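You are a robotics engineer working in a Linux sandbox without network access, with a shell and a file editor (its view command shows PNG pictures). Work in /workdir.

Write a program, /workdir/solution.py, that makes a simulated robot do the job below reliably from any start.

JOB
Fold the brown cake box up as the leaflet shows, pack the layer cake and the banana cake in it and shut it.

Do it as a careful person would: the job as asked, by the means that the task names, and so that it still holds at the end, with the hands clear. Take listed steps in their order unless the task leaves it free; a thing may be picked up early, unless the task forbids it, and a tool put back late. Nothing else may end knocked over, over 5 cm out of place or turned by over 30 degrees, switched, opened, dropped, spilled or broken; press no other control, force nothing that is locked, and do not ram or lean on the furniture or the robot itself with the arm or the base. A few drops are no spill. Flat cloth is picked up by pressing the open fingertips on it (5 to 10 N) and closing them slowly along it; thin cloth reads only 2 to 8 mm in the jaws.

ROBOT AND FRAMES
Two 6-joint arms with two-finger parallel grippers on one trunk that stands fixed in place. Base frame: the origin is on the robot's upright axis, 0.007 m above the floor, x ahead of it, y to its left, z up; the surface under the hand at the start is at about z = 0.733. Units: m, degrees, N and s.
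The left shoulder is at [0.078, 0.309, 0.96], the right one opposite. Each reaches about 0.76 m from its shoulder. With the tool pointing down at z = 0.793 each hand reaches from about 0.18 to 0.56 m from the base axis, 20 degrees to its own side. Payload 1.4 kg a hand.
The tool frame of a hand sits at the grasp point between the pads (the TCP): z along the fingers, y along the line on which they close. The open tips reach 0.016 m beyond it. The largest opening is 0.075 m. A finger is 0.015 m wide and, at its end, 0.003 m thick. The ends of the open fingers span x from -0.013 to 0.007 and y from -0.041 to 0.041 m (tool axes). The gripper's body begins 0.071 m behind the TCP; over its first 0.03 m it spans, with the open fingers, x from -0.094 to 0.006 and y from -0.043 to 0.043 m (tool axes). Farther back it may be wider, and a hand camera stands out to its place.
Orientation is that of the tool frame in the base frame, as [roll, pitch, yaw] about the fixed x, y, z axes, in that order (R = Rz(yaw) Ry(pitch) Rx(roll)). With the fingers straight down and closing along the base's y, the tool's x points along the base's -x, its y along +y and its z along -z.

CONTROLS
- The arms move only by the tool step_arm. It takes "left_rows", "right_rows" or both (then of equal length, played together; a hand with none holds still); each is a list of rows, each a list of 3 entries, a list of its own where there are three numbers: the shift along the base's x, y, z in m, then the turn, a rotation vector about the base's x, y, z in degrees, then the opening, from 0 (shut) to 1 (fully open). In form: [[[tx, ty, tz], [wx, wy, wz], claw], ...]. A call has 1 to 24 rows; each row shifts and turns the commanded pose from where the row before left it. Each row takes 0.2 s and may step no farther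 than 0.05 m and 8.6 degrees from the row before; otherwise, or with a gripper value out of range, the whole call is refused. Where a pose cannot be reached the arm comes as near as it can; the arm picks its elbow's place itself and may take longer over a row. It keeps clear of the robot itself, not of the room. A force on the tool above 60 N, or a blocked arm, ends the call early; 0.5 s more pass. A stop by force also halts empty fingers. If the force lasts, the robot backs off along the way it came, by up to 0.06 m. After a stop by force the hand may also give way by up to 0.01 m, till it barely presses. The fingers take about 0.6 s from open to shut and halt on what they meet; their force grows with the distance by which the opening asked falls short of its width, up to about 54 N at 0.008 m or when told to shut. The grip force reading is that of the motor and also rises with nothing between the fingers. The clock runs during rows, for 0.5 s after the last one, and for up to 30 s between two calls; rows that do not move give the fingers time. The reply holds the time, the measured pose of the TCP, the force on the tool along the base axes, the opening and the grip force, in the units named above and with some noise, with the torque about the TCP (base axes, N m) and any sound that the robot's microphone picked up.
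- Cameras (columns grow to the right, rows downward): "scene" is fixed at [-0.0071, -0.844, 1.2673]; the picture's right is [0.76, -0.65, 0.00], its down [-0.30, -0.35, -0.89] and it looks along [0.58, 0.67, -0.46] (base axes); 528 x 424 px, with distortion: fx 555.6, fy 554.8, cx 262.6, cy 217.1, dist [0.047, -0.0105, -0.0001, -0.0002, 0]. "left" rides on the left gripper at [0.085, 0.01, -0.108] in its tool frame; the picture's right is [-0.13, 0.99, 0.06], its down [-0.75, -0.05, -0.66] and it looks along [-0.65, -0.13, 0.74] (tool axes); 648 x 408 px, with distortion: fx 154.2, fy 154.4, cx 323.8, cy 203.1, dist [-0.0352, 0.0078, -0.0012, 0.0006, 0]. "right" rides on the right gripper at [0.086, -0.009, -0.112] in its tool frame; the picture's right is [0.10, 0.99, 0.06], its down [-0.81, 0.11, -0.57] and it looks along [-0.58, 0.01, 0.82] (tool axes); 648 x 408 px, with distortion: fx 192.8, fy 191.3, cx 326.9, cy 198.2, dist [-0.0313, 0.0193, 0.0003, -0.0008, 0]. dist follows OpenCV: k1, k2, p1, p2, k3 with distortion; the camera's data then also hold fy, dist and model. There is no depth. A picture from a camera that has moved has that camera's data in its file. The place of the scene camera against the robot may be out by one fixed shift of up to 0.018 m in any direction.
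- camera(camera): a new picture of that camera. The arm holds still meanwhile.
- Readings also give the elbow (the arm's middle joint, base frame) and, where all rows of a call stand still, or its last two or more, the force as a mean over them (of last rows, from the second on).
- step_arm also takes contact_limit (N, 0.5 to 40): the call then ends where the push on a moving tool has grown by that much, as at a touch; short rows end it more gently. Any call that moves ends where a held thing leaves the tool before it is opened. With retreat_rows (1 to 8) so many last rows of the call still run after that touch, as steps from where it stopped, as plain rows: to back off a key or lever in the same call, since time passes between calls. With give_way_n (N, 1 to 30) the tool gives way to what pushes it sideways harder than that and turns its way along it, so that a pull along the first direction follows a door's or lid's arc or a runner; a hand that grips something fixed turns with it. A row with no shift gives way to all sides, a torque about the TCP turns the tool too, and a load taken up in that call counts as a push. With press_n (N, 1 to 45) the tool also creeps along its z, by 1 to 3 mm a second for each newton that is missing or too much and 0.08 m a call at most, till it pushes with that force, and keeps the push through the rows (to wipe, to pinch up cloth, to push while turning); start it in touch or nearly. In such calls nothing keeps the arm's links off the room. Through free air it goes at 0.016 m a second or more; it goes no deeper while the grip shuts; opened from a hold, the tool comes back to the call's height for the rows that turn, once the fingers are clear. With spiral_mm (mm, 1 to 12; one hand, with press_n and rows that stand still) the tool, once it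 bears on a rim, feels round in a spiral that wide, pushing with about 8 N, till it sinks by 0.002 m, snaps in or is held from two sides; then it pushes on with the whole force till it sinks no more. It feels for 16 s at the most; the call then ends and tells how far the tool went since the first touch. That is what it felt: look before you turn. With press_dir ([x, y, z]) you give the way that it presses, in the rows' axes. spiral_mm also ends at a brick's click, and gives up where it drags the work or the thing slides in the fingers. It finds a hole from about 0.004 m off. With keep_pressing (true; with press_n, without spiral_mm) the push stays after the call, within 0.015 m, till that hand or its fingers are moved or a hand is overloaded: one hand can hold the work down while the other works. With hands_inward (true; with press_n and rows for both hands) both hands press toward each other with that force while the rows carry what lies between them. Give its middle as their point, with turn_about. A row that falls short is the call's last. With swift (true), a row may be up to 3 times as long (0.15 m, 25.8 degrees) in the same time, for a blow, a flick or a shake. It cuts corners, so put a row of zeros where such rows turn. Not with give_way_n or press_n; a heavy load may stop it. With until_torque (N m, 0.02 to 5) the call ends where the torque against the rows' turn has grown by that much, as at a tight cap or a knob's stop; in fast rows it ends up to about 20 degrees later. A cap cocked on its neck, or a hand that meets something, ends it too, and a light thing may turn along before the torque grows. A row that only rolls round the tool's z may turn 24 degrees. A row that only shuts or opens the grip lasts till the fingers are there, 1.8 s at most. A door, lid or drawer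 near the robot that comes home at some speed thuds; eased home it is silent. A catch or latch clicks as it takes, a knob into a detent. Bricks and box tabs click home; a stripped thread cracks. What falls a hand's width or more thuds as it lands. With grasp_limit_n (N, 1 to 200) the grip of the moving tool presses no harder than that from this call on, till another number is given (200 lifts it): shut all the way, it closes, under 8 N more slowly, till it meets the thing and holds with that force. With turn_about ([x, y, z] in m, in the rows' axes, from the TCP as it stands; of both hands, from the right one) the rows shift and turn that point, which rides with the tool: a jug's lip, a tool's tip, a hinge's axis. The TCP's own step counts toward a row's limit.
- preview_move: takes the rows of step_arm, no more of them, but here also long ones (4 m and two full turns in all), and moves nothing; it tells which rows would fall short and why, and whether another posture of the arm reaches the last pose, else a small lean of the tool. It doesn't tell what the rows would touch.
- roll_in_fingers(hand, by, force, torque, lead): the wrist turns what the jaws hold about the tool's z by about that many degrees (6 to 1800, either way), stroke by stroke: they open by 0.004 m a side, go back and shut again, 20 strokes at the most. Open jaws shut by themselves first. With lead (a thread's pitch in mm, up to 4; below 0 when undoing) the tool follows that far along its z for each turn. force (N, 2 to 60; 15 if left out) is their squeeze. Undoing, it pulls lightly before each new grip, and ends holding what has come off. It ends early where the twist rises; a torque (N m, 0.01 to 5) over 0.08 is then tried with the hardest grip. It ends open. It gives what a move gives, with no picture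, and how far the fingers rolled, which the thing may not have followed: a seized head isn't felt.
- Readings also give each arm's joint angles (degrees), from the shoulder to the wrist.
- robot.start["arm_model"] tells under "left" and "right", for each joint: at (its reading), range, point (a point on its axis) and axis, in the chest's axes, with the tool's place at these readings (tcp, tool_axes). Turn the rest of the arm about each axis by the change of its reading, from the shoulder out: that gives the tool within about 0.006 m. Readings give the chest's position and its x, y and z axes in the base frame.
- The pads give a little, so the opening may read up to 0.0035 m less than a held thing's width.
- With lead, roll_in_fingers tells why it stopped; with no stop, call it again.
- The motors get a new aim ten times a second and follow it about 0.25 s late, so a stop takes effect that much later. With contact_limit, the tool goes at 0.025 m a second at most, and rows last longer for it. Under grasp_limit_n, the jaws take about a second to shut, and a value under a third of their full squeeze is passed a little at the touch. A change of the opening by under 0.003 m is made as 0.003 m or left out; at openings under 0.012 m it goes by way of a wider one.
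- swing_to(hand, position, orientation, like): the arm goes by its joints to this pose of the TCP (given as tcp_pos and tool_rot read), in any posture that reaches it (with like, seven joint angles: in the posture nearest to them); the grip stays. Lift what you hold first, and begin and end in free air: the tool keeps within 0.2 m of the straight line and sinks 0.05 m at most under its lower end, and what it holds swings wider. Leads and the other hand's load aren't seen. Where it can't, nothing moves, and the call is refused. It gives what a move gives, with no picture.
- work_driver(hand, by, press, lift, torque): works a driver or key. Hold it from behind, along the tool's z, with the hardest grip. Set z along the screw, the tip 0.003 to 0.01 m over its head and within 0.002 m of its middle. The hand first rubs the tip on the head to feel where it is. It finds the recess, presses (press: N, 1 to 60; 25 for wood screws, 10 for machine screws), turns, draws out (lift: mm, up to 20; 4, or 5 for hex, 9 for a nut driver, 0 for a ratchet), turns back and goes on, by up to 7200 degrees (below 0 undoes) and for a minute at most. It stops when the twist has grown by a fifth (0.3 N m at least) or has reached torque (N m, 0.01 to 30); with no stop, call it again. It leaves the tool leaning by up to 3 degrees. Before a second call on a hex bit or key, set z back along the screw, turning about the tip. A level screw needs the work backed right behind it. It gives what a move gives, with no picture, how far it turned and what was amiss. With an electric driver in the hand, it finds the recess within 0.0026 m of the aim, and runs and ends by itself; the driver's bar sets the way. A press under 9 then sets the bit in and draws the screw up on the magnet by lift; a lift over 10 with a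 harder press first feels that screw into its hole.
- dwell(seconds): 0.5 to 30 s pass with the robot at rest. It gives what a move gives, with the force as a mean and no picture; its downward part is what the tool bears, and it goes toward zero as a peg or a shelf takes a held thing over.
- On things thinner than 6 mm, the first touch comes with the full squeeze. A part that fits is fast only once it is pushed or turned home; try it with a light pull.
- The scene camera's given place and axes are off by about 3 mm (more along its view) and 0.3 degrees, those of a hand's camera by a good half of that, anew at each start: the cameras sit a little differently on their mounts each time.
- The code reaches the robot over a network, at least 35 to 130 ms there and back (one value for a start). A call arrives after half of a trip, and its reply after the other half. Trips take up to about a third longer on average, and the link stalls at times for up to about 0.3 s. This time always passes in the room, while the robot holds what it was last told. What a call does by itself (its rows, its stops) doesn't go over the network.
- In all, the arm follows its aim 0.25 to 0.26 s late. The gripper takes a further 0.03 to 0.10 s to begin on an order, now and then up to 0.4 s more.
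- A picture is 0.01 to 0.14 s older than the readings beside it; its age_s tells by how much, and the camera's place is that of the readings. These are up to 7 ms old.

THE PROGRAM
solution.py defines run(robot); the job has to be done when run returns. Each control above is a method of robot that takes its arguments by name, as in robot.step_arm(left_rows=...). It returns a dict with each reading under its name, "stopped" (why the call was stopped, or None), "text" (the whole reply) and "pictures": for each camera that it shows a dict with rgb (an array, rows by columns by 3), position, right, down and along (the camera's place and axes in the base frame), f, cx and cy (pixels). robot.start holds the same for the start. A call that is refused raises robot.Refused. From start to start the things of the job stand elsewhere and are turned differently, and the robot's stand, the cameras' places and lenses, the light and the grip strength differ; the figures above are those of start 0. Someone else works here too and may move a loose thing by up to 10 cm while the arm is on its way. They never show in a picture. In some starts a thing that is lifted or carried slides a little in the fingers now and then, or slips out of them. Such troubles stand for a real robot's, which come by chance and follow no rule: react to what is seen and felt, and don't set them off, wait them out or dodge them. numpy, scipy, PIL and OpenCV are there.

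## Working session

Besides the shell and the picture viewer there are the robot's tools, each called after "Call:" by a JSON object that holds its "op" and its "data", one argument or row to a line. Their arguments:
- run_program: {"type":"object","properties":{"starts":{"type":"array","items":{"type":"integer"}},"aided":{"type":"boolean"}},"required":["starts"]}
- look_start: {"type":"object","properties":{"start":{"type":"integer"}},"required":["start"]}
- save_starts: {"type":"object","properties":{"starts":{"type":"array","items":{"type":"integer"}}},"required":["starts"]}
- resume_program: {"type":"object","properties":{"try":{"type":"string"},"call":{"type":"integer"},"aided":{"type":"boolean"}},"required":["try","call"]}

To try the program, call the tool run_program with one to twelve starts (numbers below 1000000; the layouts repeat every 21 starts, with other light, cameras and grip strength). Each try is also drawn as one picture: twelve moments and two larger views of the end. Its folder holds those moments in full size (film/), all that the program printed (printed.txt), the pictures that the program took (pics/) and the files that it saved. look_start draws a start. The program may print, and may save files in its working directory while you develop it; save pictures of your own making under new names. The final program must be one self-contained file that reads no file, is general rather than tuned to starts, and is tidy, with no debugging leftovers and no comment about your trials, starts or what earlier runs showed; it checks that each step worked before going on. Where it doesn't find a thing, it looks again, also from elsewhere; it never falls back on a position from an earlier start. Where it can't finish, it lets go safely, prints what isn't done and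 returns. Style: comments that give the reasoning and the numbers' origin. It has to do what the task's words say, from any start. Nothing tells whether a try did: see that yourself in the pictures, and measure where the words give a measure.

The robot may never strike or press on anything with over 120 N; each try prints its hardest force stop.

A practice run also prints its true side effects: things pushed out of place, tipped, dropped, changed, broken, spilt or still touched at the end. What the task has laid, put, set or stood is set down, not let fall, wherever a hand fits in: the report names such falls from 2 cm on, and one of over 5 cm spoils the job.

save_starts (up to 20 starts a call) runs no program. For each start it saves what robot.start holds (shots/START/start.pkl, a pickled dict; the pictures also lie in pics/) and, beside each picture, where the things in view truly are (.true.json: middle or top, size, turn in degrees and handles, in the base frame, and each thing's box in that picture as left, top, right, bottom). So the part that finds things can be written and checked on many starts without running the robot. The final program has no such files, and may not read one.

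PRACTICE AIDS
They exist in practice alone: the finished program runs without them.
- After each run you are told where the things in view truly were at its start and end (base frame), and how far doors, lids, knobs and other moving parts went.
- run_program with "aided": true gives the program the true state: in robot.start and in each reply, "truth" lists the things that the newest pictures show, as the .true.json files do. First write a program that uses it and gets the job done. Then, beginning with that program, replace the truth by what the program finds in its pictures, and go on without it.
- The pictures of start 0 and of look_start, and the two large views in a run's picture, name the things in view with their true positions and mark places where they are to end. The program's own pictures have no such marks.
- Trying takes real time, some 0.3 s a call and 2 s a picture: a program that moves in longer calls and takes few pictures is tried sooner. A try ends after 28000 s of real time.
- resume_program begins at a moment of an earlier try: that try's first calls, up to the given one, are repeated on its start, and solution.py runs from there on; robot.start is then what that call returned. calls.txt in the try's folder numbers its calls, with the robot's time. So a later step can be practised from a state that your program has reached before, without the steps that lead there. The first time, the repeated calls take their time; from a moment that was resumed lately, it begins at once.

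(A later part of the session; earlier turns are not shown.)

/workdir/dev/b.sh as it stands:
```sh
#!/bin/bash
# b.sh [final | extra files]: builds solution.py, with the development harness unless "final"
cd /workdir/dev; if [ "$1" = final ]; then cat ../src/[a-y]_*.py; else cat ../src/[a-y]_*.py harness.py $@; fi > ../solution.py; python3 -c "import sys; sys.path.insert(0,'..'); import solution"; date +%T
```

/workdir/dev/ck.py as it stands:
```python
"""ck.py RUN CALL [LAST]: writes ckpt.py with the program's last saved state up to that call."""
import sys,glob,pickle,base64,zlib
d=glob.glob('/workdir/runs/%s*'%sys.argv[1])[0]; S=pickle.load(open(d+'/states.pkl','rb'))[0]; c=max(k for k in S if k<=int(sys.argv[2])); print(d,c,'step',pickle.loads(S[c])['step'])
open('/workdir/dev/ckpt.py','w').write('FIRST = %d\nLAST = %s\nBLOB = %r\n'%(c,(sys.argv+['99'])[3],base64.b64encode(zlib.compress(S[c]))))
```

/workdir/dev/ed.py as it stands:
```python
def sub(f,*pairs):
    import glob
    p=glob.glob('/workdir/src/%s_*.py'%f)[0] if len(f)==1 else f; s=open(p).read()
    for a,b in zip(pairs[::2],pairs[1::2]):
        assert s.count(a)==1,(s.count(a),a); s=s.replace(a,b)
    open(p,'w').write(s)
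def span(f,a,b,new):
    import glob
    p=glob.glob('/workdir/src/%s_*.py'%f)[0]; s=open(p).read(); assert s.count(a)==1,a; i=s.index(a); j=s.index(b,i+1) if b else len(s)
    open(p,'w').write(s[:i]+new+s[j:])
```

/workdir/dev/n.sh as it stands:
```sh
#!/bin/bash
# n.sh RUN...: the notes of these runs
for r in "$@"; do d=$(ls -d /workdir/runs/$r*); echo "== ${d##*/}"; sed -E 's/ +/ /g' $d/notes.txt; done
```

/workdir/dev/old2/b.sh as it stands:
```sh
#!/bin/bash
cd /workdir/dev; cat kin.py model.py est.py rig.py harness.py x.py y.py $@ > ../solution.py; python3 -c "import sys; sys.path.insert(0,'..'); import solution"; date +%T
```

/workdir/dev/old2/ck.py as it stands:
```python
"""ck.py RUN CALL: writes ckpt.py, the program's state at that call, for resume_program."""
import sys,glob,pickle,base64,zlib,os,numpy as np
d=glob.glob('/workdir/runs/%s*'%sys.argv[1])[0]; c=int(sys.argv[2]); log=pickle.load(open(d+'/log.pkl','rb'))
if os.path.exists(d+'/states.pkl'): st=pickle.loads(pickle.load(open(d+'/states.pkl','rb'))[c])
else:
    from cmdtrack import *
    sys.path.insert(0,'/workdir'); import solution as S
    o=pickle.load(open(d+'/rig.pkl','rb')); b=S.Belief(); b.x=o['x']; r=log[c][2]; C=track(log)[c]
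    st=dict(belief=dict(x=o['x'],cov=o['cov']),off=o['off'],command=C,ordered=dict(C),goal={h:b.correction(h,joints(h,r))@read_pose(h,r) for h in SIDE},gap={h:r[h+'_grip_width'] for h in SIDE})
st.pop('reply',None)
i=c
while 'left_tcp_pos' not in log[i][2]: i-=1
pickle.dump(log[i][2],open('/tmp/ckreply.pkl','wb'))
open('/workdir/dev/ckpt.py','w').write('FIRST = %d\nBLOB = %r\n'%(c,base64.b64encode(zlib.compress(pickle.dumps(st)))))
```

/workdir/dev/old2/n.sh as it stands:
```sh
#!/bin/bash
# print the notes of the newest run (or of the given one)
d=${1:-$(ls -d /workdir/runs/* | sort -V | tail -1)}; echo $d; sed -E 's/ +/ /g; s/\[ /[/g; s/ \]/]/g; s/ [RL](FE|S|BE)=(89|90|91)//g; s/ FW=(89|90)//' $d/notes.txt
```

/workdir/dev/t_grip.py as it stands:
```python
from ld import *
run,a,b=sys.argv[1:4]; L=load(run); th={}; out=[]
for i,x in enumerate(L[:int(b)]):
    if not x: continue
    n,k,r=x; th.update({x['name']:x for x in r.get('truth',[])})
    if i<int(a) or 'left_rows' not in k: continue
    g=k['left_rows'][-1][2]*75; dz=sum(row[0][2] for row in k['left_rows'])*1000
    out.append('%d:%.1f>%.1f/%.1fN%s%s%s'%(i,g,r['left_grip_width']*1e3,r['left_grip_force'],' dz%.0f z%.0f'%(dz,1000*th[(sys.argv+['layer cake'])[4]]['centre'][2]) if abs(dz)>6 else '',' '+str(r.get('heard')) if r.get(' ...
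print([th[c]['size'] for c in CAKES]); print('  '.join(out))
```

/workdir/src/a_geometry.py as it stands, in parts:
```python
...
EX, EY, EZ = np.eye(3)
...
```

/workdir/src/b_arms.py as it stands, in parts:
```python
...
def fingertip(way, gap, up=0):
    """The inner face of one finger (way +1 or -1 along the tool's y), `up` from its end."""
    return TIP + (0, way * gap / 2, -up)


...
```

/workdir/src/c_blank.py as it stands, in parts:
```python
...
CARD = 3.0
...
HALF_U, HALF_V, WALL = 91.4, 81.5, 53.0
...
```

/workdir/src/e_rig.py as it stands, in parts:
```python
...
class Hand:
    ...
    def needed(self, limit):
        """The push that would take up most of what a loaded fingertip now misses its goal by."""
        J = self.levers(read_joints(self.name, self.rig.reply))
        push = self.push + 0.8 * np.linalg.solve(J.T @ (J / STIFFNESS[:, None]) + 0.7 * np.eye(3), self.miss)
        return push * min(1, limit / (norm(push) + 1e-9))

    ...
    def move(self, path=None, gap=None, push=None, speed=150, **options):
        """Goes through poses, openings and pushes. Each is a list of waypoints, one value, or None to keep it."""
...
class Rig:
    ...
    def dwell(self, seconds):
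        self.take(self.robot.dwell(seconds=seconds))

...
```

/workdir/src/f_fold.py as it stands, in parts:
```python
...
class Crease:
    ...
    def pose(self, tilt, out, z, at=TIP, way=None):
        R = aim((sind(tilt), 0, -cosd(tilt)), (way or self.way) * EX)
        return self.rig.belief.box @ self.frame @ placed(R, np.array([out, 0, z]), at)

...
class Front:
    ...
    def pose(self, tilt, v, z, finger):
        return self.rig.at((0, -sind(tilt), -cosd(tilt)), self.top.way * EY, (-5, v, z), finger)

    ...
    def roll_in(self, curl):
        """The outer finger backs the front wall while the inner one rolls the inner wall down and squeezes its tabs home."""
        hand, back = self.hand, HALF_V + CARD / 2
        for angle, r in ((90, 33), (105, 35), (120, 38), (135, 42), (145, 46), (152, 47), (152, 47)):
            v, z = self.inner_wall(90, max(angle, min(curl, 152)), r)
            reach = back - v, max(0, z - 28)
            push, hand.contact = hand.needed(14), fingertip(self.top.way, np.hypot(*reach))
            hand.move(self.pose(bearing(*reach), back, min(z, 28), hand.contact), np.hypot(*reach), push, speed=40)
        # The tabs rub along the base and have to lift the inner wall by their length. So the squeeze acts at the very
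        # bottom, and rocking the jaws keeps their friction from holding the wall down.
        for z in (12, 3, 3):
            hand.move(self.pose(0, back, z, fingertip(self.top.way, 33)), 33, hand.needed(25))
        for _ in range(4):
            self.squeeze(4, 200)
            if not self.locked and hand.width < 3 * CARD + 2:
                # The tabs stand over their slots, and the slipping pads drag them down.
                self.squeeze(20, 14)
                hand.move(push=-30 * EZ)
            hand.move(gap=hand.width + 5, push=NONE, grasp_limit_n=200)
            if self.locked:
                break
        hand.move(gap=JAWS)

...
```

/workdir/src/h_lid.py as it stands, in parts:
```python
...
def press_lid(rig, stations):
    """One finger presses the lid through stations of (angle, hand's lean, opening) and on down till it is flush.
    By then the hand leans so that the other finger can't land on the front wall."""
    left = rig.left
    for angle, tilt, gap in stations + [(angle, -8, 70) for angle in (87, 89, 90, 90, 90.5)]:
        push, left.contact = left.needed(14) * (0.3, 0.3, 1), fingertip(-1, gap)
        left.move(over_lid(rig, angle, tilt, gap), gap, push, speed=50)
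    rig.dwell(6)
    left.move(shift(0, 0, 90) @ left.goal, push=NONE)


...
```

Call:
{"op": "run_program", "data": {
  "starts": [0,6,10,11,12,13],
  "aided": true
}}

```text
start 0: the program ran to its end; ended at 1308 s after 882 calls; force stops 0; side effects: none; picture: runs/062_start0/film.png
truly, at the start (base frame, m): brown cake box middle [0.466, -0.208, 0.734], turned -168.0 degrees; layer cake middle [0.714, 0.145, 0.75], turned 99.0 degrees; brown cake box inside top [0.466, -0.21, 0.736], turned -168.0 degrees; banana cake middle [0.474, 0.204, 0.75], turned 91.0 degrees; brown cake box right side middle [0.35, -0.232, 0.734], turned to 0.0 degrees (shut 90.0, open 0.0); brown cake box right front ear middle [0.329, -0.127, 0.734], turned to -0.0 degrees (shut 90.0, open 0.0); brown cake box right back ear middle [0.372, -0.338, 0.734], turned to 0.0 degrees (shut 90.0, open 0.0); brown cake box front wall middle [0.444, -0.102, 0.734], turned to -0.0 degrees (shut 90.0, open 0.0); brown cake box wall top middle [0.438, -0.073, 0.734], turned to -0.0 degrees (shut 90.0, open 0.0); brown cake box back wall middle [0.488, -0.315, 0.734], turned to -0.0 degrees (shut 90.0, open 0.0); brown cake box inner wall middle [0.432, -0.044, 0.734], turned to -0.0 degrees (shut 90.0, open 0.0); brown cake box right lid wing middle [0.404, -0.44, 0.734], turned to 0.0 degrees (shut 90.0, open 0.0); brown cake box left side middle [0.582, -0.185, 0.734], turned to 0.0 degrees (shut 90.0, open 0.0); brown cake box lid middle [0.509, -0.415, 0.734], turned to 0.0 degrees (shut 90.0, open 0.0); brown cake box left front ear middle [0.56, -0.079, 0.734], turned to -0.0 degrees (shut 90.0, open 0.0); brown cake box left back ear middle [0.603, -0.29,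 0.734], turned to 0.0 degrees (shut 90.0, open 0.0)
truly, at the end (base frame, m): brown cake box middle [0.464, 0.004, 0.734], turned -179.0 degrees; layer cake middle [0.462, -0.03, 0.753], turned -178.0 degrees; brown cake box inside top [0.464, 0.003, 0.736], turned -179.0 degrees; banana cake middle [0.465, 0.04, 0.753], turned -179.0 degrees; brown cake box wall top middle [0.462, 0.083, 0.788], turned to 81.9 degrees (shut 90.0, open 0.0); brown cake box front wall middle [0.462, 0.086, 0.761], turned to 89.5 degrees (shut 90.0, open 0.0); brown cake box inner wall middle [0.463, 0.079, 0.762], turned to 97.3 degrees (shut 90.0, open 0.0); brown cake box lid flap middle [0.463, 0.075, 0.759], turned to 86.3 degrees (shut 90.0, open 0.0); brown cake box right side middle [0.373, 0.002, 0.761], turned to 89.6 degrees (shut 90.0, open 0.0); brown cake box right lid wing middle [0.38, -0.001, 0.764], turned to 96.3 degrees (shut 90.0, open 0.0); brown cake box right back ear middle [0.404, -0.076, 0.761], turned to 89.5 degrees (shut 90.0, open 0.0); brown cake box lid middle [0.464, -0.002, 0.784], turned to 93.6 degrees (shut 90.0, open 0.0); brown cake box back wall middle [0.466, -0.078, 0.761], turned to 88.7 degrees (shut 90.0, open 0.0); brown cake box left back ear middle [0.529, -0.073, 0.761], turned to 89.5 degrees (shut 90.0, open 0.0); brown cake box left lid wing middle [0.549, 0.003, 0.764], turned to 97.7 degrees (shut 90.0, open 0.0); brown cake box left side middle [0.556, 0.007, 0.761], turned to 89.6 degrees (shut 90.0, open 0.0)
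truly, parts that move: brown cake box right side turns from 90 (shut) to 0 (open) degrees: 0 at the start, 0 to 146.3 on the way, 89.6 at the end; brown cake box right front ear turns from 90 (shut) to 0 (open) degrees: -0 at the start, -27.9 to 148.4 on the way, 89.6 at the end; brown cake box right back ear turns from 90 (shut) to 0 (open) degrees: 0 at the start, -27.9 to 153.4 on the way, 89.5 at the end; brown cake box front wall turns from 90 (shut) to 0 (open) degrees: -0 at the start, -1.4 to 90.5 on the way, 89.5 at the end; brown cake box wall top turns from 90 (shut) to 0 (open) degrees: -0 at the start, -0.1 to 97.7 on the way, 81.9 at the end; brown cake box back wall turns from 90 (shut) to 0 (open) degrees: -0 at the start, -2.5 to 90.5 on the way, 88.7 at the end; brown cake box inner wall turns from 90 (shut) to 0 (open) degrees: -0 at the start, -0 to 109.6 on the way, 97.3 at the end; brown cake box right lid wing turns from 90 (shut) to 0 (open) degrees: 0 at the start, 0 to 162 on the way, 96.3 at the end
The box is folded, packed and shut.

start 6: the program ran to its end; ended at 440 s after 294 calls; force stops 0; side effects: order box left side is still touched; picture: runs/062_start6/film.png
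truly, at the start (base frame, m): brown cake box middle [0.479, -0.088, 0.739], turned -129.0 degrees; layer cake middle [0.589, 0.227, 0.754], turned 149.0 degrees; brown cake box inside top [0.48, -0.089, 0.741], turned -129.0 degrees; banana cake middle [0.517, 0.452, 0.754], turned -24.0 degrees; brown cake box right back ear middle [0.487, -0.247, 0.739], turned to 0.0 degrees (shut 90.0, open 0.0); brown cake box right lid wing middle [0.577, -0.307, 0.739], turned to 0.0 degrees (shut 90.0, open 0.0); brown cake box right side middle [0.404, -0.179, 0.739], turned to 0.0 degrees (shut 90.0, open 0.0); brown cake box right front ear middle [0.321, -0.111, 0.739], turned to -0.0 degrees (shut 90.0, open 0.0); brown cake box back wall middle [0.562, -0.157, 0.739], turned to -0.0 degrees (shut 90.0, open 0.0); brown cake box lid middle [0.642, -0.222, 0.739], turned to 0.0 degrees (shut 90.0, open 0.0)
truly, at the end (base frame, m): brown cake box middle [0.091, -0.262, 0.115], turned -31.0 degrees; layer cake middle [0.602, 0.168, 0.754], turned 161.0 degrees; brown cake box inside top [0.089, -0.262, 0.114], turned -31.0 degrees; banana cake middle [0.517, 0.452, 0.754], turned -24.0 degrees
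truly, parts that move: brown cake box right back ear turns from 90 (shut) to 0 (open) degrees: 0 at the start, 0 to 0 on the way, 0 at the end; brown cake box right lid wing turns from 90 (shut) to 0 (open) degrees: 0 at the start, 0 to 0 on the way, 0 at the end; brown cake box right side turns from 90 (shut) to 0 (open) degrees: 0 at the start, 0 to 111.6 on the way, 61.1 at the end; brown cake box right front ear turns from 90 (shut) to 0 (open) degrees: -0 at the start, -0 to -0 on the way, -0 at the end; brown cake box back wall turns from 90 (shut) to 0 (open) degrees: -0 at the start, -0.4 to 0.2 on the way, -0 at the end; brown cake box lid turns from 90 (shut) to 0 (open) degrees: 0 at the start, -0.1 to 0 on the way, 0 at the end; brown cake box front wall turns from 90 (shut) to 0 (open) degrees: -0 at the start, -0 to 0.3 on the way, 0 at the end; brown cake box wall top turns from 90 (shut) to 0 (open) degrees: -0 at the start, -0 to -0 on the way, -0 at the end
Stopped, because the box does not look as it should. Not done: fold up the sides, fold in the ears, roll and lock the front wall, fold the wings and the flap, raise the back wall and the lid, pack the layer cake, pack the banana cake, shut the box

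start 10: the program ran to its end; ended at 1340 s after 837 calls; force stops 0; side effects: none; picture: runs/062_start10/film.png
truly, at the start (base frame, m): brown cake box middle [0.405, -0.258, 0.735], turned -169.0 degrees; layer cake middle [0.583, 0.16, 0.749], turned 40.0 degrees; brown cake box inside top [0.406, -0.259, 0.737], turned -169.0 degrees; banana cake middle [0.528, 0.032, 0.749], turned -152.0 degrees; brown cake box right side middle [0.289, -0.279, 0.735], turned to 0.0 degrees (shut 90.0, open 0.0); brown cake box right front ear middle [0.27, -0.174, 0.735], turned to -0.0 degrees (shut 90.0, open 0.0); brown cake box front wall middle [0.386, -0.151, 0.735], turned to -0.0 degrees (shut 90.0, open 0.0); brown cake box right back ear middle [0.309, -0.385, 0.735], turned to 0.0 degrees (shut 90.0, open 0.0); brown cake box wall top middle [0.38, -0.122, 0.735], turned to -0.0 degrees (shut 90.0, open 0.0); brown cake box back wall middle [0.425, -0.364, 0.735], turned to -0.0 degrees (shut 90.0, open 0.0); brown cake box inner wall middle [0.375, -0.093, 0.735], turned to -0.0 degrees (shut 90.0, open 0.0); brown cake box left side middle [0.522, -0.236, 0.735], turned to 0.0 degrees (shut 90.0, open 0.0); brown cake box left front ear middle [0.502, -0.13, 0.735], turned to -0.0 degrees (shut 90.0, open 0.0); brown cake box right lid wing middle [0.339, -0.488, 0.735], turned to 0.0 degrees (shut 90.0, open 0.0); brown cake box left back ear middle [0.541, -0.342, 0.735], turned to 0.0 degrees (shut 90.0, open 0.0); brown cake box lid middle [0.444, -0.465, 0.735], turned to 0.0 degrees (shut 90.0, open 0.0)
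truly, at the end (base frame, m): brown cake box middle [0.475, 0.0, 0.735], turned 178.0 degrees; layer cake middle [0.471, -0.035, 0.752], turned -2.0 degrees; brown cake box inside top [0.475, -0.002, 0.737], turned 178.0 degrees; banana cake middle [0.477, 0.029, 0.752], turned 178.0 degrees; brown cake box wall top middle [0.478, 0.078, 0.789], turned to 80.4 degrees (shut 90.0, open 0.0); brown cake box front wall middle [0.478, 0.082, 0.762], turned to 89.5 degrees (shut 90.0, open 0.0); brown cake box inner wall middle [0.477, 0.075, 0.764], turned to 98.7 degrees (shut 90.0, open 0.0); brown cake box lid flap middle [0.477, 0.07, 0.763], turned to 86.3 degrees (shut 90.0, open 0.0); brown cake box right side middle [0.383, 0.003, 0.762], turned to 89.6 degrees (shut 90.0, open 0.0); brown cake box right lid wing middle [0.39, -0.001, 0.767], turned to 96.5 degrees (shut 90.0, open 0.0); brown cake box right back ear middle [0.41, -0.076, 0.762], turned to 89.5 degrees (shut 90.0, open 0.0); brown cake box back wall middle [0.472, -0.083, 0.762], turned to 87.7 degrees (shut 90.0, open 0.0); brown cake box lid middle [0.475, -0.007, 0.787], turned to 93.5 degrees (shut 90.0, open 0.0); brown cake box left back ear middle [0.534, -0.081, 0.762], turned to 89.5 degrees (shut 90.0, open 0.0); brown cake box left lid wing middle [0.559, -0.007, 0.767], turned to 98.3 degrees (shut 90.0, open 0.0); brown cake box left side middle [0.566, -0.003, 0.762], turned to 89.6 degrees (shut 90.0, open 0.0)
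truly, parts that move: brown cake box right side turns from 90 (shut) to 0 (open) degrees: 0 at the start, 0 to 143.5 on the way, 89.6 at the end; brown cake box right front ear turns from 90 (shut) to 0 (open) degrees: -0 at the start, -20.4 to 148.4 on the way, 89.6 at the end; brown cake box front wall turns from 90 (shut) to 0 (open) degrees: -0 at the start, -0.7 to 90.6 on the way, 89.5 at the end; brown cake box right back ear turns from 90 (shut) to 0 (open) degrees: 0 at the start, -20.3 to 153.5 on the way, 89.5 at the end; brown cake box wall top turns from 90 (shut) to 0 (open) degrees: -0 at the start, -0 to 97.8 on the way, 80.4 at the end; brown cake box back wall turns from 90 (shut) to 0 (open) degrees: -0 at the start, -0.9 to 90.5 on the way, 87.7 at the end; brown cake box inner wall turns from 90 (shut) to 0 (open) degrees: -0 at the start, -0 to 109.5 on the way, 98.7 at the end; brown cake box left side turns from 90 (shut) to 0 (open) degrees: 0 at the start, 0 to 148 on the way, 89.6 at the end
The box is folded, packed and shut.

start 11: the program ran to its end; ended at 1227 s after 799 calls; force stops 0; side effects: none; picture: runs/062_start11/film.png
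truly, at the start (base frame, m): brown cake box middle [0.489, -0.079, 0.749], turned -177.0 degrees; layer cake middle [0.625, 0.158, 0.763], turned 174.0 degrees; brown cake box inside top [0.489, -0.081, 0.751], turned -177.0 degrees; banana cake middle [0.646, 0.283, 0.763], turned -102.0 degrees; brown cake box right lid wing middle [0.394, -0.299, 0.749], turned to 0.0 degrees (shut 90.0, open 0.0); brown cake box lid flap middle [0.506, -0.388, 0.749], turned to 0.0 degrees (shut 90.0, open 0.0); brown cake box lid middle [0.501, -0.29, 0.749], turned to 0.0 degrees (shut 90.0, open 0.0); brown cake box right back ear middle [0.377, -0.193, 0.749], turned to 0.0 degrees (shut 90.0, open 0.0); brown cake box back wall middle [0.495, -0.187, 0.749], turned to -0.0 degrees (shut 90.0, open 0.0)
truly, at the end (base frame, m): brown cake box middle [0.479, -0.002, 0.749], turned 179.0 degrees; layer cake middle [0.476, -0.038, 0.766], turned 179.0 degrees; brown cake box inside top [0.479, -0.004, 0.751], turned 179.0 degrees; banana cake middle [0.483, 0.026, 0.766], turned 180.0 degrees; brown cake box wall top middle [0.48, 0.076, 0.803], turned to 80.8 degrees (shut 90.0, open 0.0); brown cake box front wall middle [0.48, 0.079, 0.776], turned to 89.5 degrees (shut 90.0, open 0.0); brown cake box inner wall middle [0.48, 0.072, 0.777], turned to 98.4 degrees (shut 90.0, open 0.0); brown cake box lid flap middle [0.48, 0.069, 0.775], turned to 88.3 degrees (shut 90.0, open 0.0); brown cake box right side middle [0.387, -0.001, 0.776], turned to 89.4 degrees (shut 90.0, open 0.0); brown cake box right lid wing middle [0.393, -0.003, 0.779], turned to 93.7 degrees (shut 90.0, open 0.0); brown cake box right back ear middle [0.415, -0.08, 0.776], turned to 89.6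 degrees (shut 90.0, open 0.0); brown cake box back wall middle [0.478, -0.084, 0.776], turned to 90.0 degrees (shut 90.0, open 0.0); brown cake box lid middle [0.479, -0.007, 0.8], turned to 91.9 degrees (shut 90.0, open 0.0); brown cake box left back ear middle [0.54, -0.081, 0.776], turned to 90.4 degrees (shut 90.0, open 0.0); brown cake box left lid wing middle [0.562, -0.006, 0.78], turned to 101.1 degrees (shut 90.0, open 0.0)
truly, parts that move: brown cake box right lid wing turns from 90 (shut) to 0 (open) degrees: 0 at the start, 0 to 157.5 on the way, 93.7 at the end; brown cake box lid flap turns from 90 (shut) to 0 (open) degrees: 0 at the start, 0 to 117.2 on the way, 88.3 at the end; brown cake box lid turns from 90 (shut) to 0 (open) degrees: 0 at the start, -0.7 to 91.9 on the way, 91.9 at the end; brown cake box right back ear turns from 90 (shut) to 0 (open) degrees: 0 at the start, -27.9 to 153.2 on the way, 89.6 at the end; brown cake box back wall turns from 90 (shut) to 0 (open) degrees: -0 at the start, -1.3 to 90.5 on the way, 90 at the end; brown cake box left lid wing turns from 90 (shut) to 0 (open) degrees: 0 at the start, 0 to 169.7 on the way, 101.1 at the end; brown cake box right side turns from 90 (shut) to 0 (open) degrees: 0 at the start, 0 to 146.5 on the way, 89.4 at the end; brown cake box left back ear turns from 90 (shut) to 0 (open) degrees: 0 at the start, -25.1 to 147.3 on the way, 90.4 at the end
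The box is folded, packed and shut.

start 12: the program ran to its end; ended at 2071 s after 1299 calls; force stops 0; side effects: none; picture: runs/062_start12/film.png
truly, at the start (base frame, m): brown cake box middle [0.505, -0.137, 0.739], turned 176.0 degrees; layer cake middle [0.547, 0.326, 0.753], turned -21.0 degrees; brown cake box inside top [0.505, -0.139, 0.74], turned 176.0 degrees; banana cake middle [0.537, 0.208, 0.753], turned -7.0 degrees; brown cake box lid flap middle [0.483, -0.446, 0.739], turned to 0.0 degrees (shut 90.0, open 0.0); brown cake box right lid wing middle [0.383, -0.344, 0.739], turned to 0.0 degrees (shut 90.0, open 0.0); brown cake box lid middle [0.49, -0.348, 0.739], turned to 0.0 degrees (shut 90.0, open 0.0); brown cake box right back ear middle [0.38, -0.237, 0.739], turned to 0.0 degrees (shut 90.0, open 0.0); brown cake box left lid wing middle [0.597, -0.359, 0.739], turned to 0.0 degrees (shut 90.0, open 0.0); brown cake box back wall middle [0.497, -0.245, 0.739], turned to -0.0 degrees (shut 90.0, open 0.0); brown cake box left back ear middle [0.615, -0.253, 0.739], turned to 0.0 degrees (shut 90.0, open 0.0); brown cake box right side middle [0.387, -0.129, 0.739], turned to 0.0 degrees (shut 90.0, open 0.0)
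truly, at the end (base frame, m): brown cake box middle [0.413, 0.004, 0.739], turned -170.0 degrees; layer cake middle [0.6, 0.309, 0.753], turned 2.0 degrees; brown cake box inside top [0.414, 0.003, 0.741], turned -170.0 degrees; banana cake middle [0.601, 0.128, 0.753], turned -17.0 degrees; brown cake box lid flap middle [0.469, -0.3, 0.739], turned to 0.0 degrees (shut 90.0, open 0.0); brown cake box right lid wing middle [0.346, -0.226, 0.739], turned to 0.2 degrees (shut 90.0, open 0.0); brown cake box wall top middle [0.393, 0.117, 0.784], turned to 31.6 degrees (shut 90.0, open 0.0); brown cake box inner wall middle [0.397, 0.092, 0.793], turned to 83.8 degrees (shut 90.0, open 0.0); brown cake box front wall middle [0.396, 0.101, 0.76], turned to 52.0 degrees (shut 90.0, open 0.0); brown cake box lid middle [0.451, -0.203, 0.739], turned to -0.0 degrees (shut 90.0, open 0.0); brown cake box right front ear middle [0.336, 0.071, 0.768], turned to 87.9 degrees (shut 90.0, open 0.0); brown cake box left front ear middle [0.46, 0.093, 0.765], turned to 88.5 degrees (shut 90.0, open 0.0); brown cake box right back ear middle [0.364, -0.084, 0.768], turned to 89.8 degrees (shut 90.0, open 0.0); brown cake box left lid wing middle [0.557, -0.188, 0.739], turned to 0.1 degrees (shut 90.0, open 0.0); brown cake box back wall middle [0.433, -0.102, 0.739], turned to 0.0 degrees (shut 90.0, open 0.0); brown cake box right side middle [0.321, -0.012, 0.766], turned to 84.6 degrees (shut 90.0, open 0.0)
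truly, parts that move: brown cake box lid flap turns from 90 (shut) to 0 (open) degrees: 0 at the start, 0 to 0 on the way, 0 at the end; brown cake box right lid wing turns from 90 (shut) to 0 (open) degrees: 0 at the start, 0 to 0.3 on the way, 0.2 at the end; brown cake box lid turns from 90 (shut) to 0 (open) degrees: 0 at the start, -0.2 to 0.7 on the way, -0 at the end; brown cake box right back ear turns from 90 (shut) to 0 (open) degrees: 0 at the start, -10.7 to 153.6 on the way, 89.8 at the end; brown cake box left lid wing turns from 90 (shut) to 0 (open) degrees: 0 at the start, 0 to 0.2 on the way, 0.1 at the end; brown cake box back wall turns from 90 (shut) to 0 (open) degrees: -0 at the start, -0.8 to 3.2 on the way, 0 at the end; brown cake box left back ear turns from 90 (shut) to 0 (open) degrees: 0 at the start, -55 to 153.3 on the way, 89.6 at the end; brown cake box right side turns from 90 (shut) to 0 (open) degrees: 0 at the start, 0 to 139.8 on the way, 84.6 at the end
Stopped, because the front wall does not lock. Not done: roll and lock the front wall, fold the wings and the flap, raise the back wall and the lid, pack the layer cake, pack the banana cake, shut the box

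start 13: the program ran to its end; ended at 1348 s after 933 calls; force stops 0; side effects: none; picture: runs/062_start13/film.png
truly, at the start (base frame, m): brown cake box middle [0.477, -0.186, 0.737], turned -158.0 degrees; layer cake middle [0.66, 0.094, 0.752], turned -74.0 degrees; brown cake box inside top [0.478, -0.188, 0.739], turned -158.0 degrees; banana cake middle [0.524, 0.066, 0.752], turned -166.0 degrees; brown cake box right side middle [0.368, -0.231, 0.737], turned to 0.0 degrees (shut 90.0, open 0.0); brown cake box inner wall middle [0.413, -0.031, 0.737], turned to -0.0 degrees (shut 90.0, open 0.0); brown cake box right front ear middle [0.327, -0.132, 0.737], turned to -0.0 degrees (shut 90.0, open 0.0); brown cake box wall top middle [0.424, -0.058, 0.737], turned to -0.0 degrees (shut 90.0, open 0.0); brown cake box right back ear middle [0.409, -0.33, 0.737], turned to 0.0 degrees (shut 90.0, open 0.0); brown cake box front wall middle [0.436, -0.086, 0.737], turned to -0.0 degrees (shut 90.0, open 0.0); brown cake box back wall middle [0.518, -0.286, 0.737], turned to -0.0 degrees (shut 90.0, open 0.0); brown cake box left front ear middle [0.545, -0.042, 0.737], turned to -0.0 degrees (shut 90.0, open 0.0); brown cake box right lid wing middle [0.46, -0.425, 0.737], turned to 0.0 degrees (shut 90.0, open 0.0); brown cake box left side middle [0.586, -0.141, 0.737], turned to 0.0 degrees (shut 90.0, open 0.0); brown cake box lid middle [0.558, -0.381, 0.737], turned to 0.0 degrees (shut 90.0, open 0.0); brown cake box left back ear middle [0.627, -0.24, 0.737], turned to 0.0 degrees (shut 90.0, open 0.0)
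truly, at the end (base frame, m): brown cake box middle [0.466, 0.014, 0.737], turned -179.0 degrees; layer cake middle [0.466, -0.025, 0.755], turned 0.0 degrees; brown cake box inside top [0.466, 0.012, 0.739], turned -179.0 degrees; banana cake middle [0.47, 0.042, 0.755], turned -180.0 degrees; brown cake box wall top middle [0.466, 0.093, 0.791], turned to 81.9 degrees (shut 90.0, open 0.0); brown cake box front wall middle [0.465, 0.096, 0.764], turned to 89.5 degrees (shut 90.0, open 0.0); brown cake box inner wall middle [0.466, 0.089, 0.765], turned to 97.3 degrees (shut 90.0, open 0.0); brown cake box lid flap middle [0.466, 0.084, 0.772], turned to 88.4 degrees (shut 90.0, open 0.0); brown cake box right side middle [0.374, 0.013, 0.764], turned to 89.4 degrees (shut 90.0, open 0.0); brown cake box right lid wing middle [0.381, 0.01, 0.772], turned to 95.6 degrees (shut 90.0, open 0.0); brown cake box lid middle [0.466, 0.007, 0.792], turned to 91.2 degrees (shut 90.0, open 0.0); brown cake box right back ear middle [0.405, -0.065, 0.764], turned to 89.4 degrees (shut 90.0, open 0.0); brown cake box back wall middle [0.467, -0.069, 0.764], turned to 87.6 degrees (shut 90.0, open 0.0); brown cake box left lid wing middle [0.55, 0.011, 0.772], turned to 99.1 degrees (shut 90.0, open 0.0); brown cake box left side middle [0.558, 0.015, 0.764], turned to 89.4 degrees (shut 90.0, open 0.0); brown cake box left back ear middle [0.529, -0.064, 0.764], turned to 89.4 degrees (shut 90.0, open 0.0)
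truly, parts that move: brown cake box right side turns from 90 (shut) to 0 (open) degrees: 0 at the start, 0 to 146.9 on the way, 89.4 at the end; brown cake box inner wall turns from 90 (shut) to 0 (open) degrees: -0 at the start, -0 to 109.3 on the way, 97.3 at the end; brown cake box right front ear turns from 90 (shut) to 0 (open) degrees: -0 at the start, -28.2 to 148.5 on the way, 89.6 at the end; brown cake box wall top turns from 90 (shut) to 0 (open) degrees: -0 at the start, -0 to 97.4 on the way, 81.9 at the end; brown cake box right back ear turns from 90 (shut) to 0 (open) degrees: 0 at the start, -28.1 to 152.8 on the way, 89.4 at the end; brown cake box front wall turns from 90 (shut) to 0 (open) degrees: -0 at the start, -1 to 90.5 on the way, 89.5 at the end; brown cake box back wall turns from 90 (shut) to 0 (open) degrees: -0 at the start, -1 to 90.5 on the way, 87.6 at the end; brown cake box left front ear turns from 90 (shut) to 0 (open) degrees: -0 at the start, -27.8 to 148.8 on the way, 89.6 at the end
The box is folded, packed and shut.
```

```bash
cd /workdir/dev && ./py s.py 062 | cut -c1-1100
```

```text
== 062_start0 cal80 -2,0,4,-1 carr:lay604,137,750,0 carr:ban604,239,750,0 s16 s25 U66 s15 s24 U66 U86 <232 73,97 1,-2,1 ffe~-3> P84 P87 s86 s86 click roll:TO=82 IN=98 s17 s26 U64 P98 s17 s25 U67 P96 s16 s26 U66 {650 right hand out of reach, : row 14 (row 14: the arm would meet the other arm; short by 0.011 m and 3.0 deg lift:LI=2 FL=66 carr:lay462,-29,753,0 carr:ban465,37,753,0 <803 97,99 2,-5,0> tuck: | ['#9'] ns90 fs88 ffe90 fbe88 nfe90 nbe90 TO82 IN98 FR90 fw98 nw96 FL86 LI94 BA90
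== 062_start10 cal86 -4,4,6,0 <39 no lay> carr:lay606,159,749,0 <82 no lay> <93 no lay> carr:ban618,263,749,0 <141 no lay> {145 right hand out of reach, : row 12 (row 12: the arm would meet the robot's body; short by 0.007 m and 3.0  {150 right hand out of reach, : row 14 (row 14: the arm would meet the robot's body; short by 0.006 m and 1.0  {151 right hand out of reach, : row 1 (row 1: the arm would meet the robot's body; short by 0.009 m and 2.0 de s16 {162 right hand out of reach, : row 1 (row 1: the arm would meet the robot's body; short by 0.009 m and 2.0 de s27 U66 s17 s27 U64 U85 P85 <321 no lay> s88 <387 94,99 -3,-5,1 TO~8> s88 click roll:ns=89 TO=80 IN=100 s19 s32 U65 P99 s17 s29 U66 P97 s18 s31 U66 lift:LI=4 FL=66 <666 no lay> carr:lay469,-35,752,0 carr:ban474,29,752,0 <768 92,99 -5,-1,1> tuck:BA=88 <832 84,100 -6,-2,1 BA~85> | ['#9'] ns89 fs90 ffe88 fbe90 nfe92 nbe91 TO80 IN100 FR90 fw99 nw97 FL86 LI94 BA88
== 062_start11 cal93 7,-1,2,0 <39 no lay> <39 no ban> <71 no lay> <71 no ban> carr:ban594,264,763,0 <106 no lay> <106 no ban> s15 s24 U61 <167 99,68 -6,-5,-1> s18 <181 97,46 -5,-6,-1 fs~14 ffe~4> s30 <193 100,42 -6,-5,-1 fs~25 ffe~4> U64 U84 <221 66,6 0,1,0 ffe~3 fbe~1> P80 P87 <309 no lay> <309 no ban> <323 76,93 -1,-5,0> s88 click roll:TO=80 IN=99 <428 96,80 -3,-5,-1> s20 <440 89,83 -2,-7,-1 fw~6> s35 <451 80,94 -6,-9,-1 fw~23> U63 P101 <491 93,89 -2,-5,-1> s16 U59 P94 <539 96,88 -4,-6,-1> s17 s29 <564 94,99 -5,-2,-1 FL~32> U66 <578 84,87 -6,-5,-1> lift:LI=-1 FL=66 <592 85,83 -5,-4,-1 BA~8 FL~63> <625 no lay> carr:lay476,-37,766,0 <665 lay q37 6,-2,-4> <672 no ban> carr:ban483,26,766,0 tuck: | ['#9'] ns90 fs90 ffe88 fbe90 nfe90 nbe90 TO80 IN99 FR90 fw101 nw94 FL89 LI92 BA90
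== 062_start12 cal97 0,1,2,0 <39 no ban> carr:lay600,309,753,0 <86 no ban> carr:ban601,128,753,0 s15 s23 U66 s16 s26 U66 U83 P92 P83 s1 roll:nfe=87 ffe=89 FR=55 TO=32 IN=73 box403,-16,739,0 push:FR=73 roll:FR=56 IN=80 push:FR=71 roll:FR=57 push:FR=66 IN=80 roll:FR=53 IN=83 box407,-9,739,4 push:FR=69 IN=80 roll:FR=58 TO=30 IN=84 push:FR=71 IN=80 roll:FR=57 IN=83 push:FR=68 IN=80 roll:FR=54 IN=84 box412,-2,739,8 push:FR=71 IN=80 roll:FR=56 IN=84 push:FR=70 IN=80 roll:FR=56 IN=84 box414,5,739,10 | ['#3'] ns85 fs92 ffe89 fbe90 nbe90 nfe87 TO30 IN84 FR53
== 062_start13 cal96 -4,-3,3,1 carr:lay646,135,752,0 ban605,266,752,0 s15 s25 U65 s16 s25 U64 U86 P84 P88 s1 s1 click roll:TO=81 IN=98 s18 s27 U64 P100 s16 s25 U66 P96 s17 s29 U66 lift:LI=3 FL=66 carr:lay466,-26,755,0 carr:ban469,41,755,0 tuck:BA=88 <929 93,96 -4,-5,-1 BA~102 LI~77> | ['#9'] ns88 fs88 ffe88 fbe89 nfe90 nbe90 TO81 IN98 FR90 fw100 nw96 FL89 LI91 BA88
== 062_start6 cal94 -2,-2,0,0 <39 no ban> <41 no ban> <44 no ban> <93 no ban> <95 no ban> <98 no ban> s- s14 s24 U- U62 s5 s10 s19 s24 U65 P78 {273 heard: thud} <275 FAIL 40,7,37,30,13,31,13 209,-33,180 fs~88 ffe~-4 fbe~-4> <278 FAIL 2,12,3,51,3,41,2 272,34,-149 fs~88 ffe~-4 fbe~-4> <281 FAIL 8,15,4,18,0,23,3 272,34,-149 fs~88 ffe~-4 fbe~-4> <284 FAIL 5,7,4,6,3,8,2 272,34,-149 fs~88 ffe~-4 fbe~-4> | ['#1'] ns62 fs70
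```

```bash
cd /workdir/dev && ./n.sh 062_start12 | grep -m1 roll_in | cut -c1-420; ./n.sh 062_start6 | tail -n +3 | cut -c1-700 | head -4
```

```text
[1289] <381 99,97 4,1,0> hold: (TO=13 IN=23) stroke: TO=1 IN=8 <403 98,100 2,1,0 TO~10> swing_up: nfe=97 ffe=104 FR=91 TO=56 IN=21 LEFT LEFT LEFT LEFT roll_in: nfe=87 ffe=89 FR=55 TO=32 IN=73 box403,-16,739,0 <514 94,97 1,2,0 FR~40 TO~97 IN~88> hold: FR=43 IN=70 push_up: FR=73 LEFT roll_in: FR=56 IN=80 <607 98,96 2,1,0 TO~85 IN~90> hold: FR=52 push_up: FR=71 LEFT LEFT LEFT roll_in: FR=57 <711 97,95 1,1,0 TO~83 IN~90>
[102] <39 no ban> <41 no ban> <44 no ban> <50 lay q82 0,-2,1> grip 44.8/43.9 3.0N LEFT UPSET( carry_cake@86) <93 no ban> <95 no ban> <98 no ban> lay602,168,754,0 #1 done
[177] <105 98,98 1,2,0> stroke: <119 99,98 1,0,0 nfe~-5> stroke: ns=14 <133 95,98 1,0,0 nfe~-8> stroke: ns=24 <147 100,95 1,-1,0 ns~29 nfe~-6> (ns=20 box494,-81,739,49) bend: <163 97,97 0,0,1 ns~46> (ns=112 box517,-61,739,48) bend: ns=62 <177 100,95 0,0,0> 
[187] <187 99,93 1,-1,0> box425,-225,739,0
[284] <190 100,91 3,-1,0> stroke: fs=5 <201 99,92 2,-2,1> stroke: fs=10 box406,-226,739,-1 <213 99,89 3,-2,1> stroke: fs=19 box391,-226,739,-1 <227 98,92 3,-2,1> stroke: fs=24 box378,-226,739,-1 <241 96,95 2,-1,1> LEFT (fs=116 box363,-229,739,-1) bend: fs=65 <258 96,96 1,-3,1 ffe~-4 fbe~-4> (fs=133 box339,-229,739,0) press_over: fs=78 box346,-226,739,-2 t1 {273 heard: thud} <275 FAIL 40,7,37,30,13,31,13 209,-33,180 fs~88 ffe~-4 fbe~-4> <278 FAIL 2,12,3,51,3,41,2 272,34,-149 fs~88 ffe~-4 fbe~-4> <281 FAIL 8,15,4,18,0,23,3 272,34,-149 fs~88 ffe~-4 fbe~-4> <284 FAIL 5,7,4,6,3,8,2 272,34,-149 fs~88 ffe~-4 fbe~-4> FAILED the box does not look as it should fs=70 box91,-262,115,149 t149
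```

```bash
cd /workdir/dev && ./py tr.py 062_start12 left 421 446 front top inner 'near front ear' 'far front ear' 'near side' 'far side' | awk 'NR%2==1 || NR>12' | cut -c1-110; echo; ./py tr.py 062_start6 right 107 117 'near side' | tail -6;  ./py tr.py 062_start6 right 204 212 'far side' | tail -7; ./py tr.py 062_start6 right 151 160 'near side' | tail -7; ./py t_grip.py 062_start6 76 88; ./py pic.py 2>&1 | tail -1; head -3 pic.py
```

```text
421 2 g75 w75 0N -12,119,26 -11,54,64 F 5,-7,-6 | 90.9 49.9 22.6 95.6 101.5 83.5 91.1  
423 st w75 0N -4,108,25 -5,44,63 F 1,-4,-3 | 91.0 56.5 21.2 97.1 103.6 83.8 91.1  
425 4 g46 w47 0N -4,83,34 -4,42,57 F 2,-7,-6 | 90.9 64.2 26.3 97.8 104.2 84.8 90.9  
427 5 g39 w37 2N 2,81,34 2,44,34 F -3,0,0 | 89.2 60.0 72.9 91.7 89.6 86.1 91.0 d-2,4,1,0 STOP
429 2 g39 w38 6N -14,92,31 -14,55,30 F 8,-14,-11 | 90.6 60.0 74.8 93.4 93.7 86.3 90.9 d-2,3,0,0 
431 st w35 4N 1,81,24 1,46,24 F -2,0,0 | 88.7 59.3 84.4 90.3 89.6 86.5 90.8 d-4,6,0,-1 
433 1 g31 w32 2N 0,81,15 0,49,14 F -1,0,0 | 88.6 58.5 94.9 89.6 89.6 86.9 90.8 d-10,14,0,-1 STOP
434 st w30 2N -4,85,13 -4,56,12 F 2,-3,1 | 88.7 57.7 98.0 89.5 89.6 86.9 90.8 d-10,11,0,-1 
435 2 g31 w31 8N -18,95,17 -18,64,15 F 11,-17,-14 | 90.5 57.0 97.0 91.9 91.4 87.0 90.7 d-10,11,0,-1 
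436 1 g31 w31 8N -10,91,16 -10,60,14 F 5,-15,-10 | 90.5 57.0 96.9 92.0 91.4 87.0 90.7 d-10,11,0,-1 
437 1 g33 w32 7N -9,91,12 -9,58,10 F 4,-15,-11 | 90.5 54.5 96.8 92.1 92.0 86.7 90.7 d-10,10,0,-1 
438 1 g33 w33 8N -5,86,12 -5,53,11 F 1,-12,-14 | 90.5 54.8 96.4 92.1 92.0 86.7 90.7 d-10,10,0,-1 
439 2 g33 w34 6N 2,83,7 3,49,7 F -2,-11,-14 | 90.4 51.2 98.2 91.5 89.9 86.8 90.7 d-9,6,0,-1 
440 8 g23 w25 18N 1,82,3 1,57,2 F 0,-2,0 | 90.5 50.6 109.7 91.1 90.9 86.9 90.7 d-8,5,0,-1 
441 1 g23 w22 4N 0,83,2 0,60,2 F 1,0,1 | 89.5 51.8 112.0 89.6 89.6 87.1 90.7 d-8,5,0,-1 STOP
442 st w22 3N 1,83,1 1,61,1 F 0,0,3 | 89.5 51.9 112.0 89.6 89.6 87.2 90.7 d-8,5,0,-1 
443 1 g23 w22 3N 14,77,3 14,54,4 F -8,5,3 | 89.5 51.9 112.0 89.6 89.6 87.2 90.7 d-8,5,0,-1 
444 1 g0 w8 55N 3,80,3 3,71,3 F -1,1,0 | 90.6 56.7 122.6 90.0 89.9 87.6 90.7 d-8,5,0,-1 
445 8 g0 w8 55N -9,88,2 -9,80,2 F 8,-6,-4 | 90.5 59.5 120.0 90.0 89.9 87.8 90.8 d-8,6,0,-1 

111 14 g75 w75 0N -144,-2,0 -69,-2,4 F -5,2,-25 | 0.0  
112 1 g0 w71 14N -144,-1,0 -73,-2,2 F -2,0,-27 | 0.0 d-2,-1,0,0 
113 5 g0 w50 0N -125,0,34 -81,-1,10 F 2,-1,-29 | 0.5 d-4,-3,0,0 
114 dw w16 0N -87,-2,14 -72,-2,7 F -5,1,-21 | 0.5 d-10,-9,0,0 
115 16 g75 w75 0N -134,-4,79 -67,-5,46 F -5,1,0 | 0.5 d-6,-6,0,0 
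116 2 g75 w75 0N -137,-3,110 -71,-4,75 F -2,0,2 | 0.5 d-6,-6,0,0 
205 14 g75 w75 0N 151,0,4 77,-1,6 F 1,1,-30 | 4.7  
206 1 g0 w69 14N 151,0,9 82,-1,10 F -1,1,-30 | 4.7 d3,0,0,0 
207 5 g0 w62 5N 145,0,42 91,-1,11 F -1,1,-30 | 37.4 d-2,-1,0,0 
208 dw w49 15N 144,-1,33 101,-2,9 F 1,1,-27 | 29.5 d-10,-2,0,0 
209 16 g75 w75 0N 167,0,74 100,0,39 F 0,0,2 | 10.5 d-18,-1,0,0 
210 2 g75 w75 0N 167,0,104 101,0,69 F 0,1,2 | 10.5 d-18,-1,0,0 
211 6 g75 w75 0N 178,-46,104 103,-46,105 F 2,-1,0 | 10.5 d-18,-1,0,0 
153 3 g59 w60 0N -142,3,2 -83,3,3 F 2,-1,-6 | 23.5  
154 12 g3 w3 0N -114,4,28 -111,4,28 F 1,0,-1 | 19.8 d14,9,0,-2 
155 1 g0 w0 38N -110,3,29 -110,3,29 F -1,0,-1 | 19.8 d14,9,0,-2 
156 7 g0 w0 39N -105,5,20 -105,5,20 F 9,-2,-1 | 19.8 d14,9,0,-2 
157 dw w0 38N -98,2,20 -98,2,20 F 3,0,-1 | 19.8 d14,9,0,-2 
158 6 g0 w0 39N -108,1,25 -108,1,25 F -5,3,2 | 19.8 d14,9,0,-2 
159 5 g40 w40 0N -148,-1,28 -108,0,28 F -1,1,0 | 19.8 d14,9,0,-2 
[[0.123, 0.046, 0.033], [0.123, 0.046, 0.033]]
76:47.6>47.3/0.1N  77:44.6>44.8/2.5N  78:44.6>44.8/2.4N dz19 z754  79:44.6>44.8/2.6N dz13 z754  80:44.6>44.8/3.0N  81:44.6>44.5/0.1N STOP  82:44.6>44.5/0.0N dz-22 z754  83:44.6>44.3/0.1N dz-11 z754  84:44.6>44.5/0.1N dz-10 z753  85:44.6>44.3/0.0N dz-10 z753  86:44.6>44.3/0.0N  87:58.3>58.1/0.0N dz15 z754
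IndexError: list index out of range
"""pic.py RUN name[:x0,y0,x1,y1] ... : montage of a run's pictures (hand pictures upright) to /tmp/a.png"""
import sys,glob,cv2,numpy as np
d=sorted(glob.glob('/workdir/runs/%s*'%(sys.argv[1] if sys.argv[1]!='.' else '')),key=lambda s:int(s.split('/')[-1].split('_')[0]))[-1]
```

```bash
cd /workdir/dev && ./py tr.py 062_start12 left 447 463 front top inner | cut -c1-80;  ./py tr.py 062_start12 left 496 509 front top inner | cut -c1-80
```

```text
447 1 g23 w23 1N -8,90,4 -8,67,3 F 8,-5,0 | 89.4 51.1 111.8 d-8,6,0,-1 
448 1 g23 w14 4N 15,75,10 15,61,10 F -10,4,5 | 90.4 52.2 121.3 d-8,6,0,-1 
449 1 g23 w23 1N 7,79,14 7,56,15 F -5,2,4 | 89.3 49.8 111.6 d-8,6,0,-1 
450 1 g23 w23 2N 6,81,20 6,58,20 F -3,2,3 | 89.1 48.3 110.3 d-8,5,0,0 
451 1 g0 w11 9N 6,82,20 6,71,19 F -3,0,4 | 90.5 53.6 122.2 d-8,5,0,0 
452 8 g0 w9 19N -6,87,20 -6,78,20 F 6,-5,-3 | 90.5 59.5 120.0 d-8,5,0,0 
453 dw w9 19N -2,84,20 -2,76,20 F 3,-3,-2 | 90.5 59.5 119.9 d-8,5,0,0 
454 12 g0 w9 20N 2,82,28 2,73,28 F -1,-1,-29 | 90.5 60.4 119.1 d-8,5,0,0 
455 12 g14 w12 3N 3,84,17 3,72,17 F 0,-2,2 | 90.4 54.0 120.6 d-8,5,0,0 
456 1 g23 w23 1N 5,82,20 5,59,20 F -1,0,-1 | 89.0 50.6 108.6 d-8,5,0,0 
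457 1 g23 w23 2N 11,79,18 11,56,19 F -5,1,-3 | 89.3 50.5 109.8 d-8,5,0,0 
458 2 g23 w23 1N -6,88,4 -6,64,3 F 8,-4,-3 | 89.5 50.2 112.8 d-8,5,0,0 
459 1 g0 w8 55N 3,83,3 3,75,2 F 0,-2,-1 | 90.6 56.0 123.2 d-8,5,0,-1 
460 8 g0 w8 55N 10,79,4 10,71,3 F -5,0,-1 | 90.5 59.1 120.4 d-8,6,0,0 
461 dw w8 55N 2,85,3 2,76,3 F 1,-4,-3 | 90.5 59.1 120.3 d-8,5,0,0 
462 1 g23 w21 2N 1,84,4 1,63,4 F 2,-1,1 | 89.6 50.8 114.3 d-8,5,0,0 
496 8 g0 w9 23N -3,85,18 -3,77,18 F 4,-4,-2 | 90.5 59.5 120.0 d-8,5,0,0 
497 dw w9 23N -1,84,19 -1,76,19 F 2,-3,-2 | 90.5 59.5 120.0 d-8,5,0,0 
498 12 g0 w9 23N 2,83,26 2,74,26 F 0,-3,-27 | 90.5 60.0 119.5 d-8,5,0,0 
499 12 g14 w14 3N -6,89,17 -6,75,17 F 6,-6,-1 | 90.1 54.2 118.2 d-8,5,0,0 
500 1 g75 w75 0N 5,112,17 5,38,17 F -2,-1,1 | 55.2 32.3 72.9 d-8,5,0,0 
501 2 g75 w75 0N 5,109,72 6,34,72 F -1,0,2 | 52.0 32.3 72.8 d-8,5,0,0 
502 7 g0 w0 42N -3,73,77 -3,73,77 F 4,-1,-1 | 52.0 32.3 72.8 d-8,5,0,0 
503 1 g0 w0 42N 3,71,77 3,71,77 F 0,0,-1 | 52.0 32.3 72.8 d-8,5,0,0 
504 1 g0 w0 42N -8,79,66 -8,79,66 F 8,-5,-1 | 50.4 32.8 77.7 d-8,5,0,0 
505 1 g0 w0 42N 0,75,65 0,75,65 F 2,-2,-1 | 49.7 33.3 79.4 d-8,5,0,0 
506 10 g0 w0 42N 3,70,62 3,70,62 F 0,1,-20 | 48.9 35.3 87.2 d-8,5,0,0 
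507 8 g0 w0 42N -7,79,56 -7,79,56 F 8,-6,1 | 49.0 35.2 86.8 d-8,5,0,0 
508 st w0 42N 1,73,58 1,73,58 F 2,-2,-1 | 48.7 35.3 86.7 d-8,5,0,0 
```

```bash
cd /workdir/dev && cat > /tmp/e1.py <<'E'
import sys; sys.path.insert(0,'/workdir/dev')
from ed import *
sub('f','''        hand, back = self.hand, HALF_V + CARD / 2
''','''        hand, back = self.hand, HALF_V + CARD / 2
        # First it presses right beside the narrow top. That sinks the ears, and sets the crease that later springs the
        # tabs down; pressed farther out, the inner wall might do all the bending.
        for tilt, gap, down in ((40, 52, 0), (48, 42, 0), (48, 30, 8), (48, 30, 16)):
            push, hand.contact = hand.needed(10) * (1, 1, 0), fingertip(self.top.way, gap)
            hand.move(self.pose(tilt, back, 28, hand.contact), gap, push - down * EZ, speed=40)
        self.rig.dwell(6)
''','for angle, r in ((90, 33), (105, 35), (120, 38),','for angle, r in ((105, 35), (120, 38),')
sub('h','(87, 89, 90, 90, 90.5)','(87, 89, 90, 90)')
E
python3 /tmp/e1.py; ./py ck.py 062_start12 403 4 && ./b.sh ckpt.py
```

```text
/workdir/runs/062_start12 399 step 4
18:28:58
```

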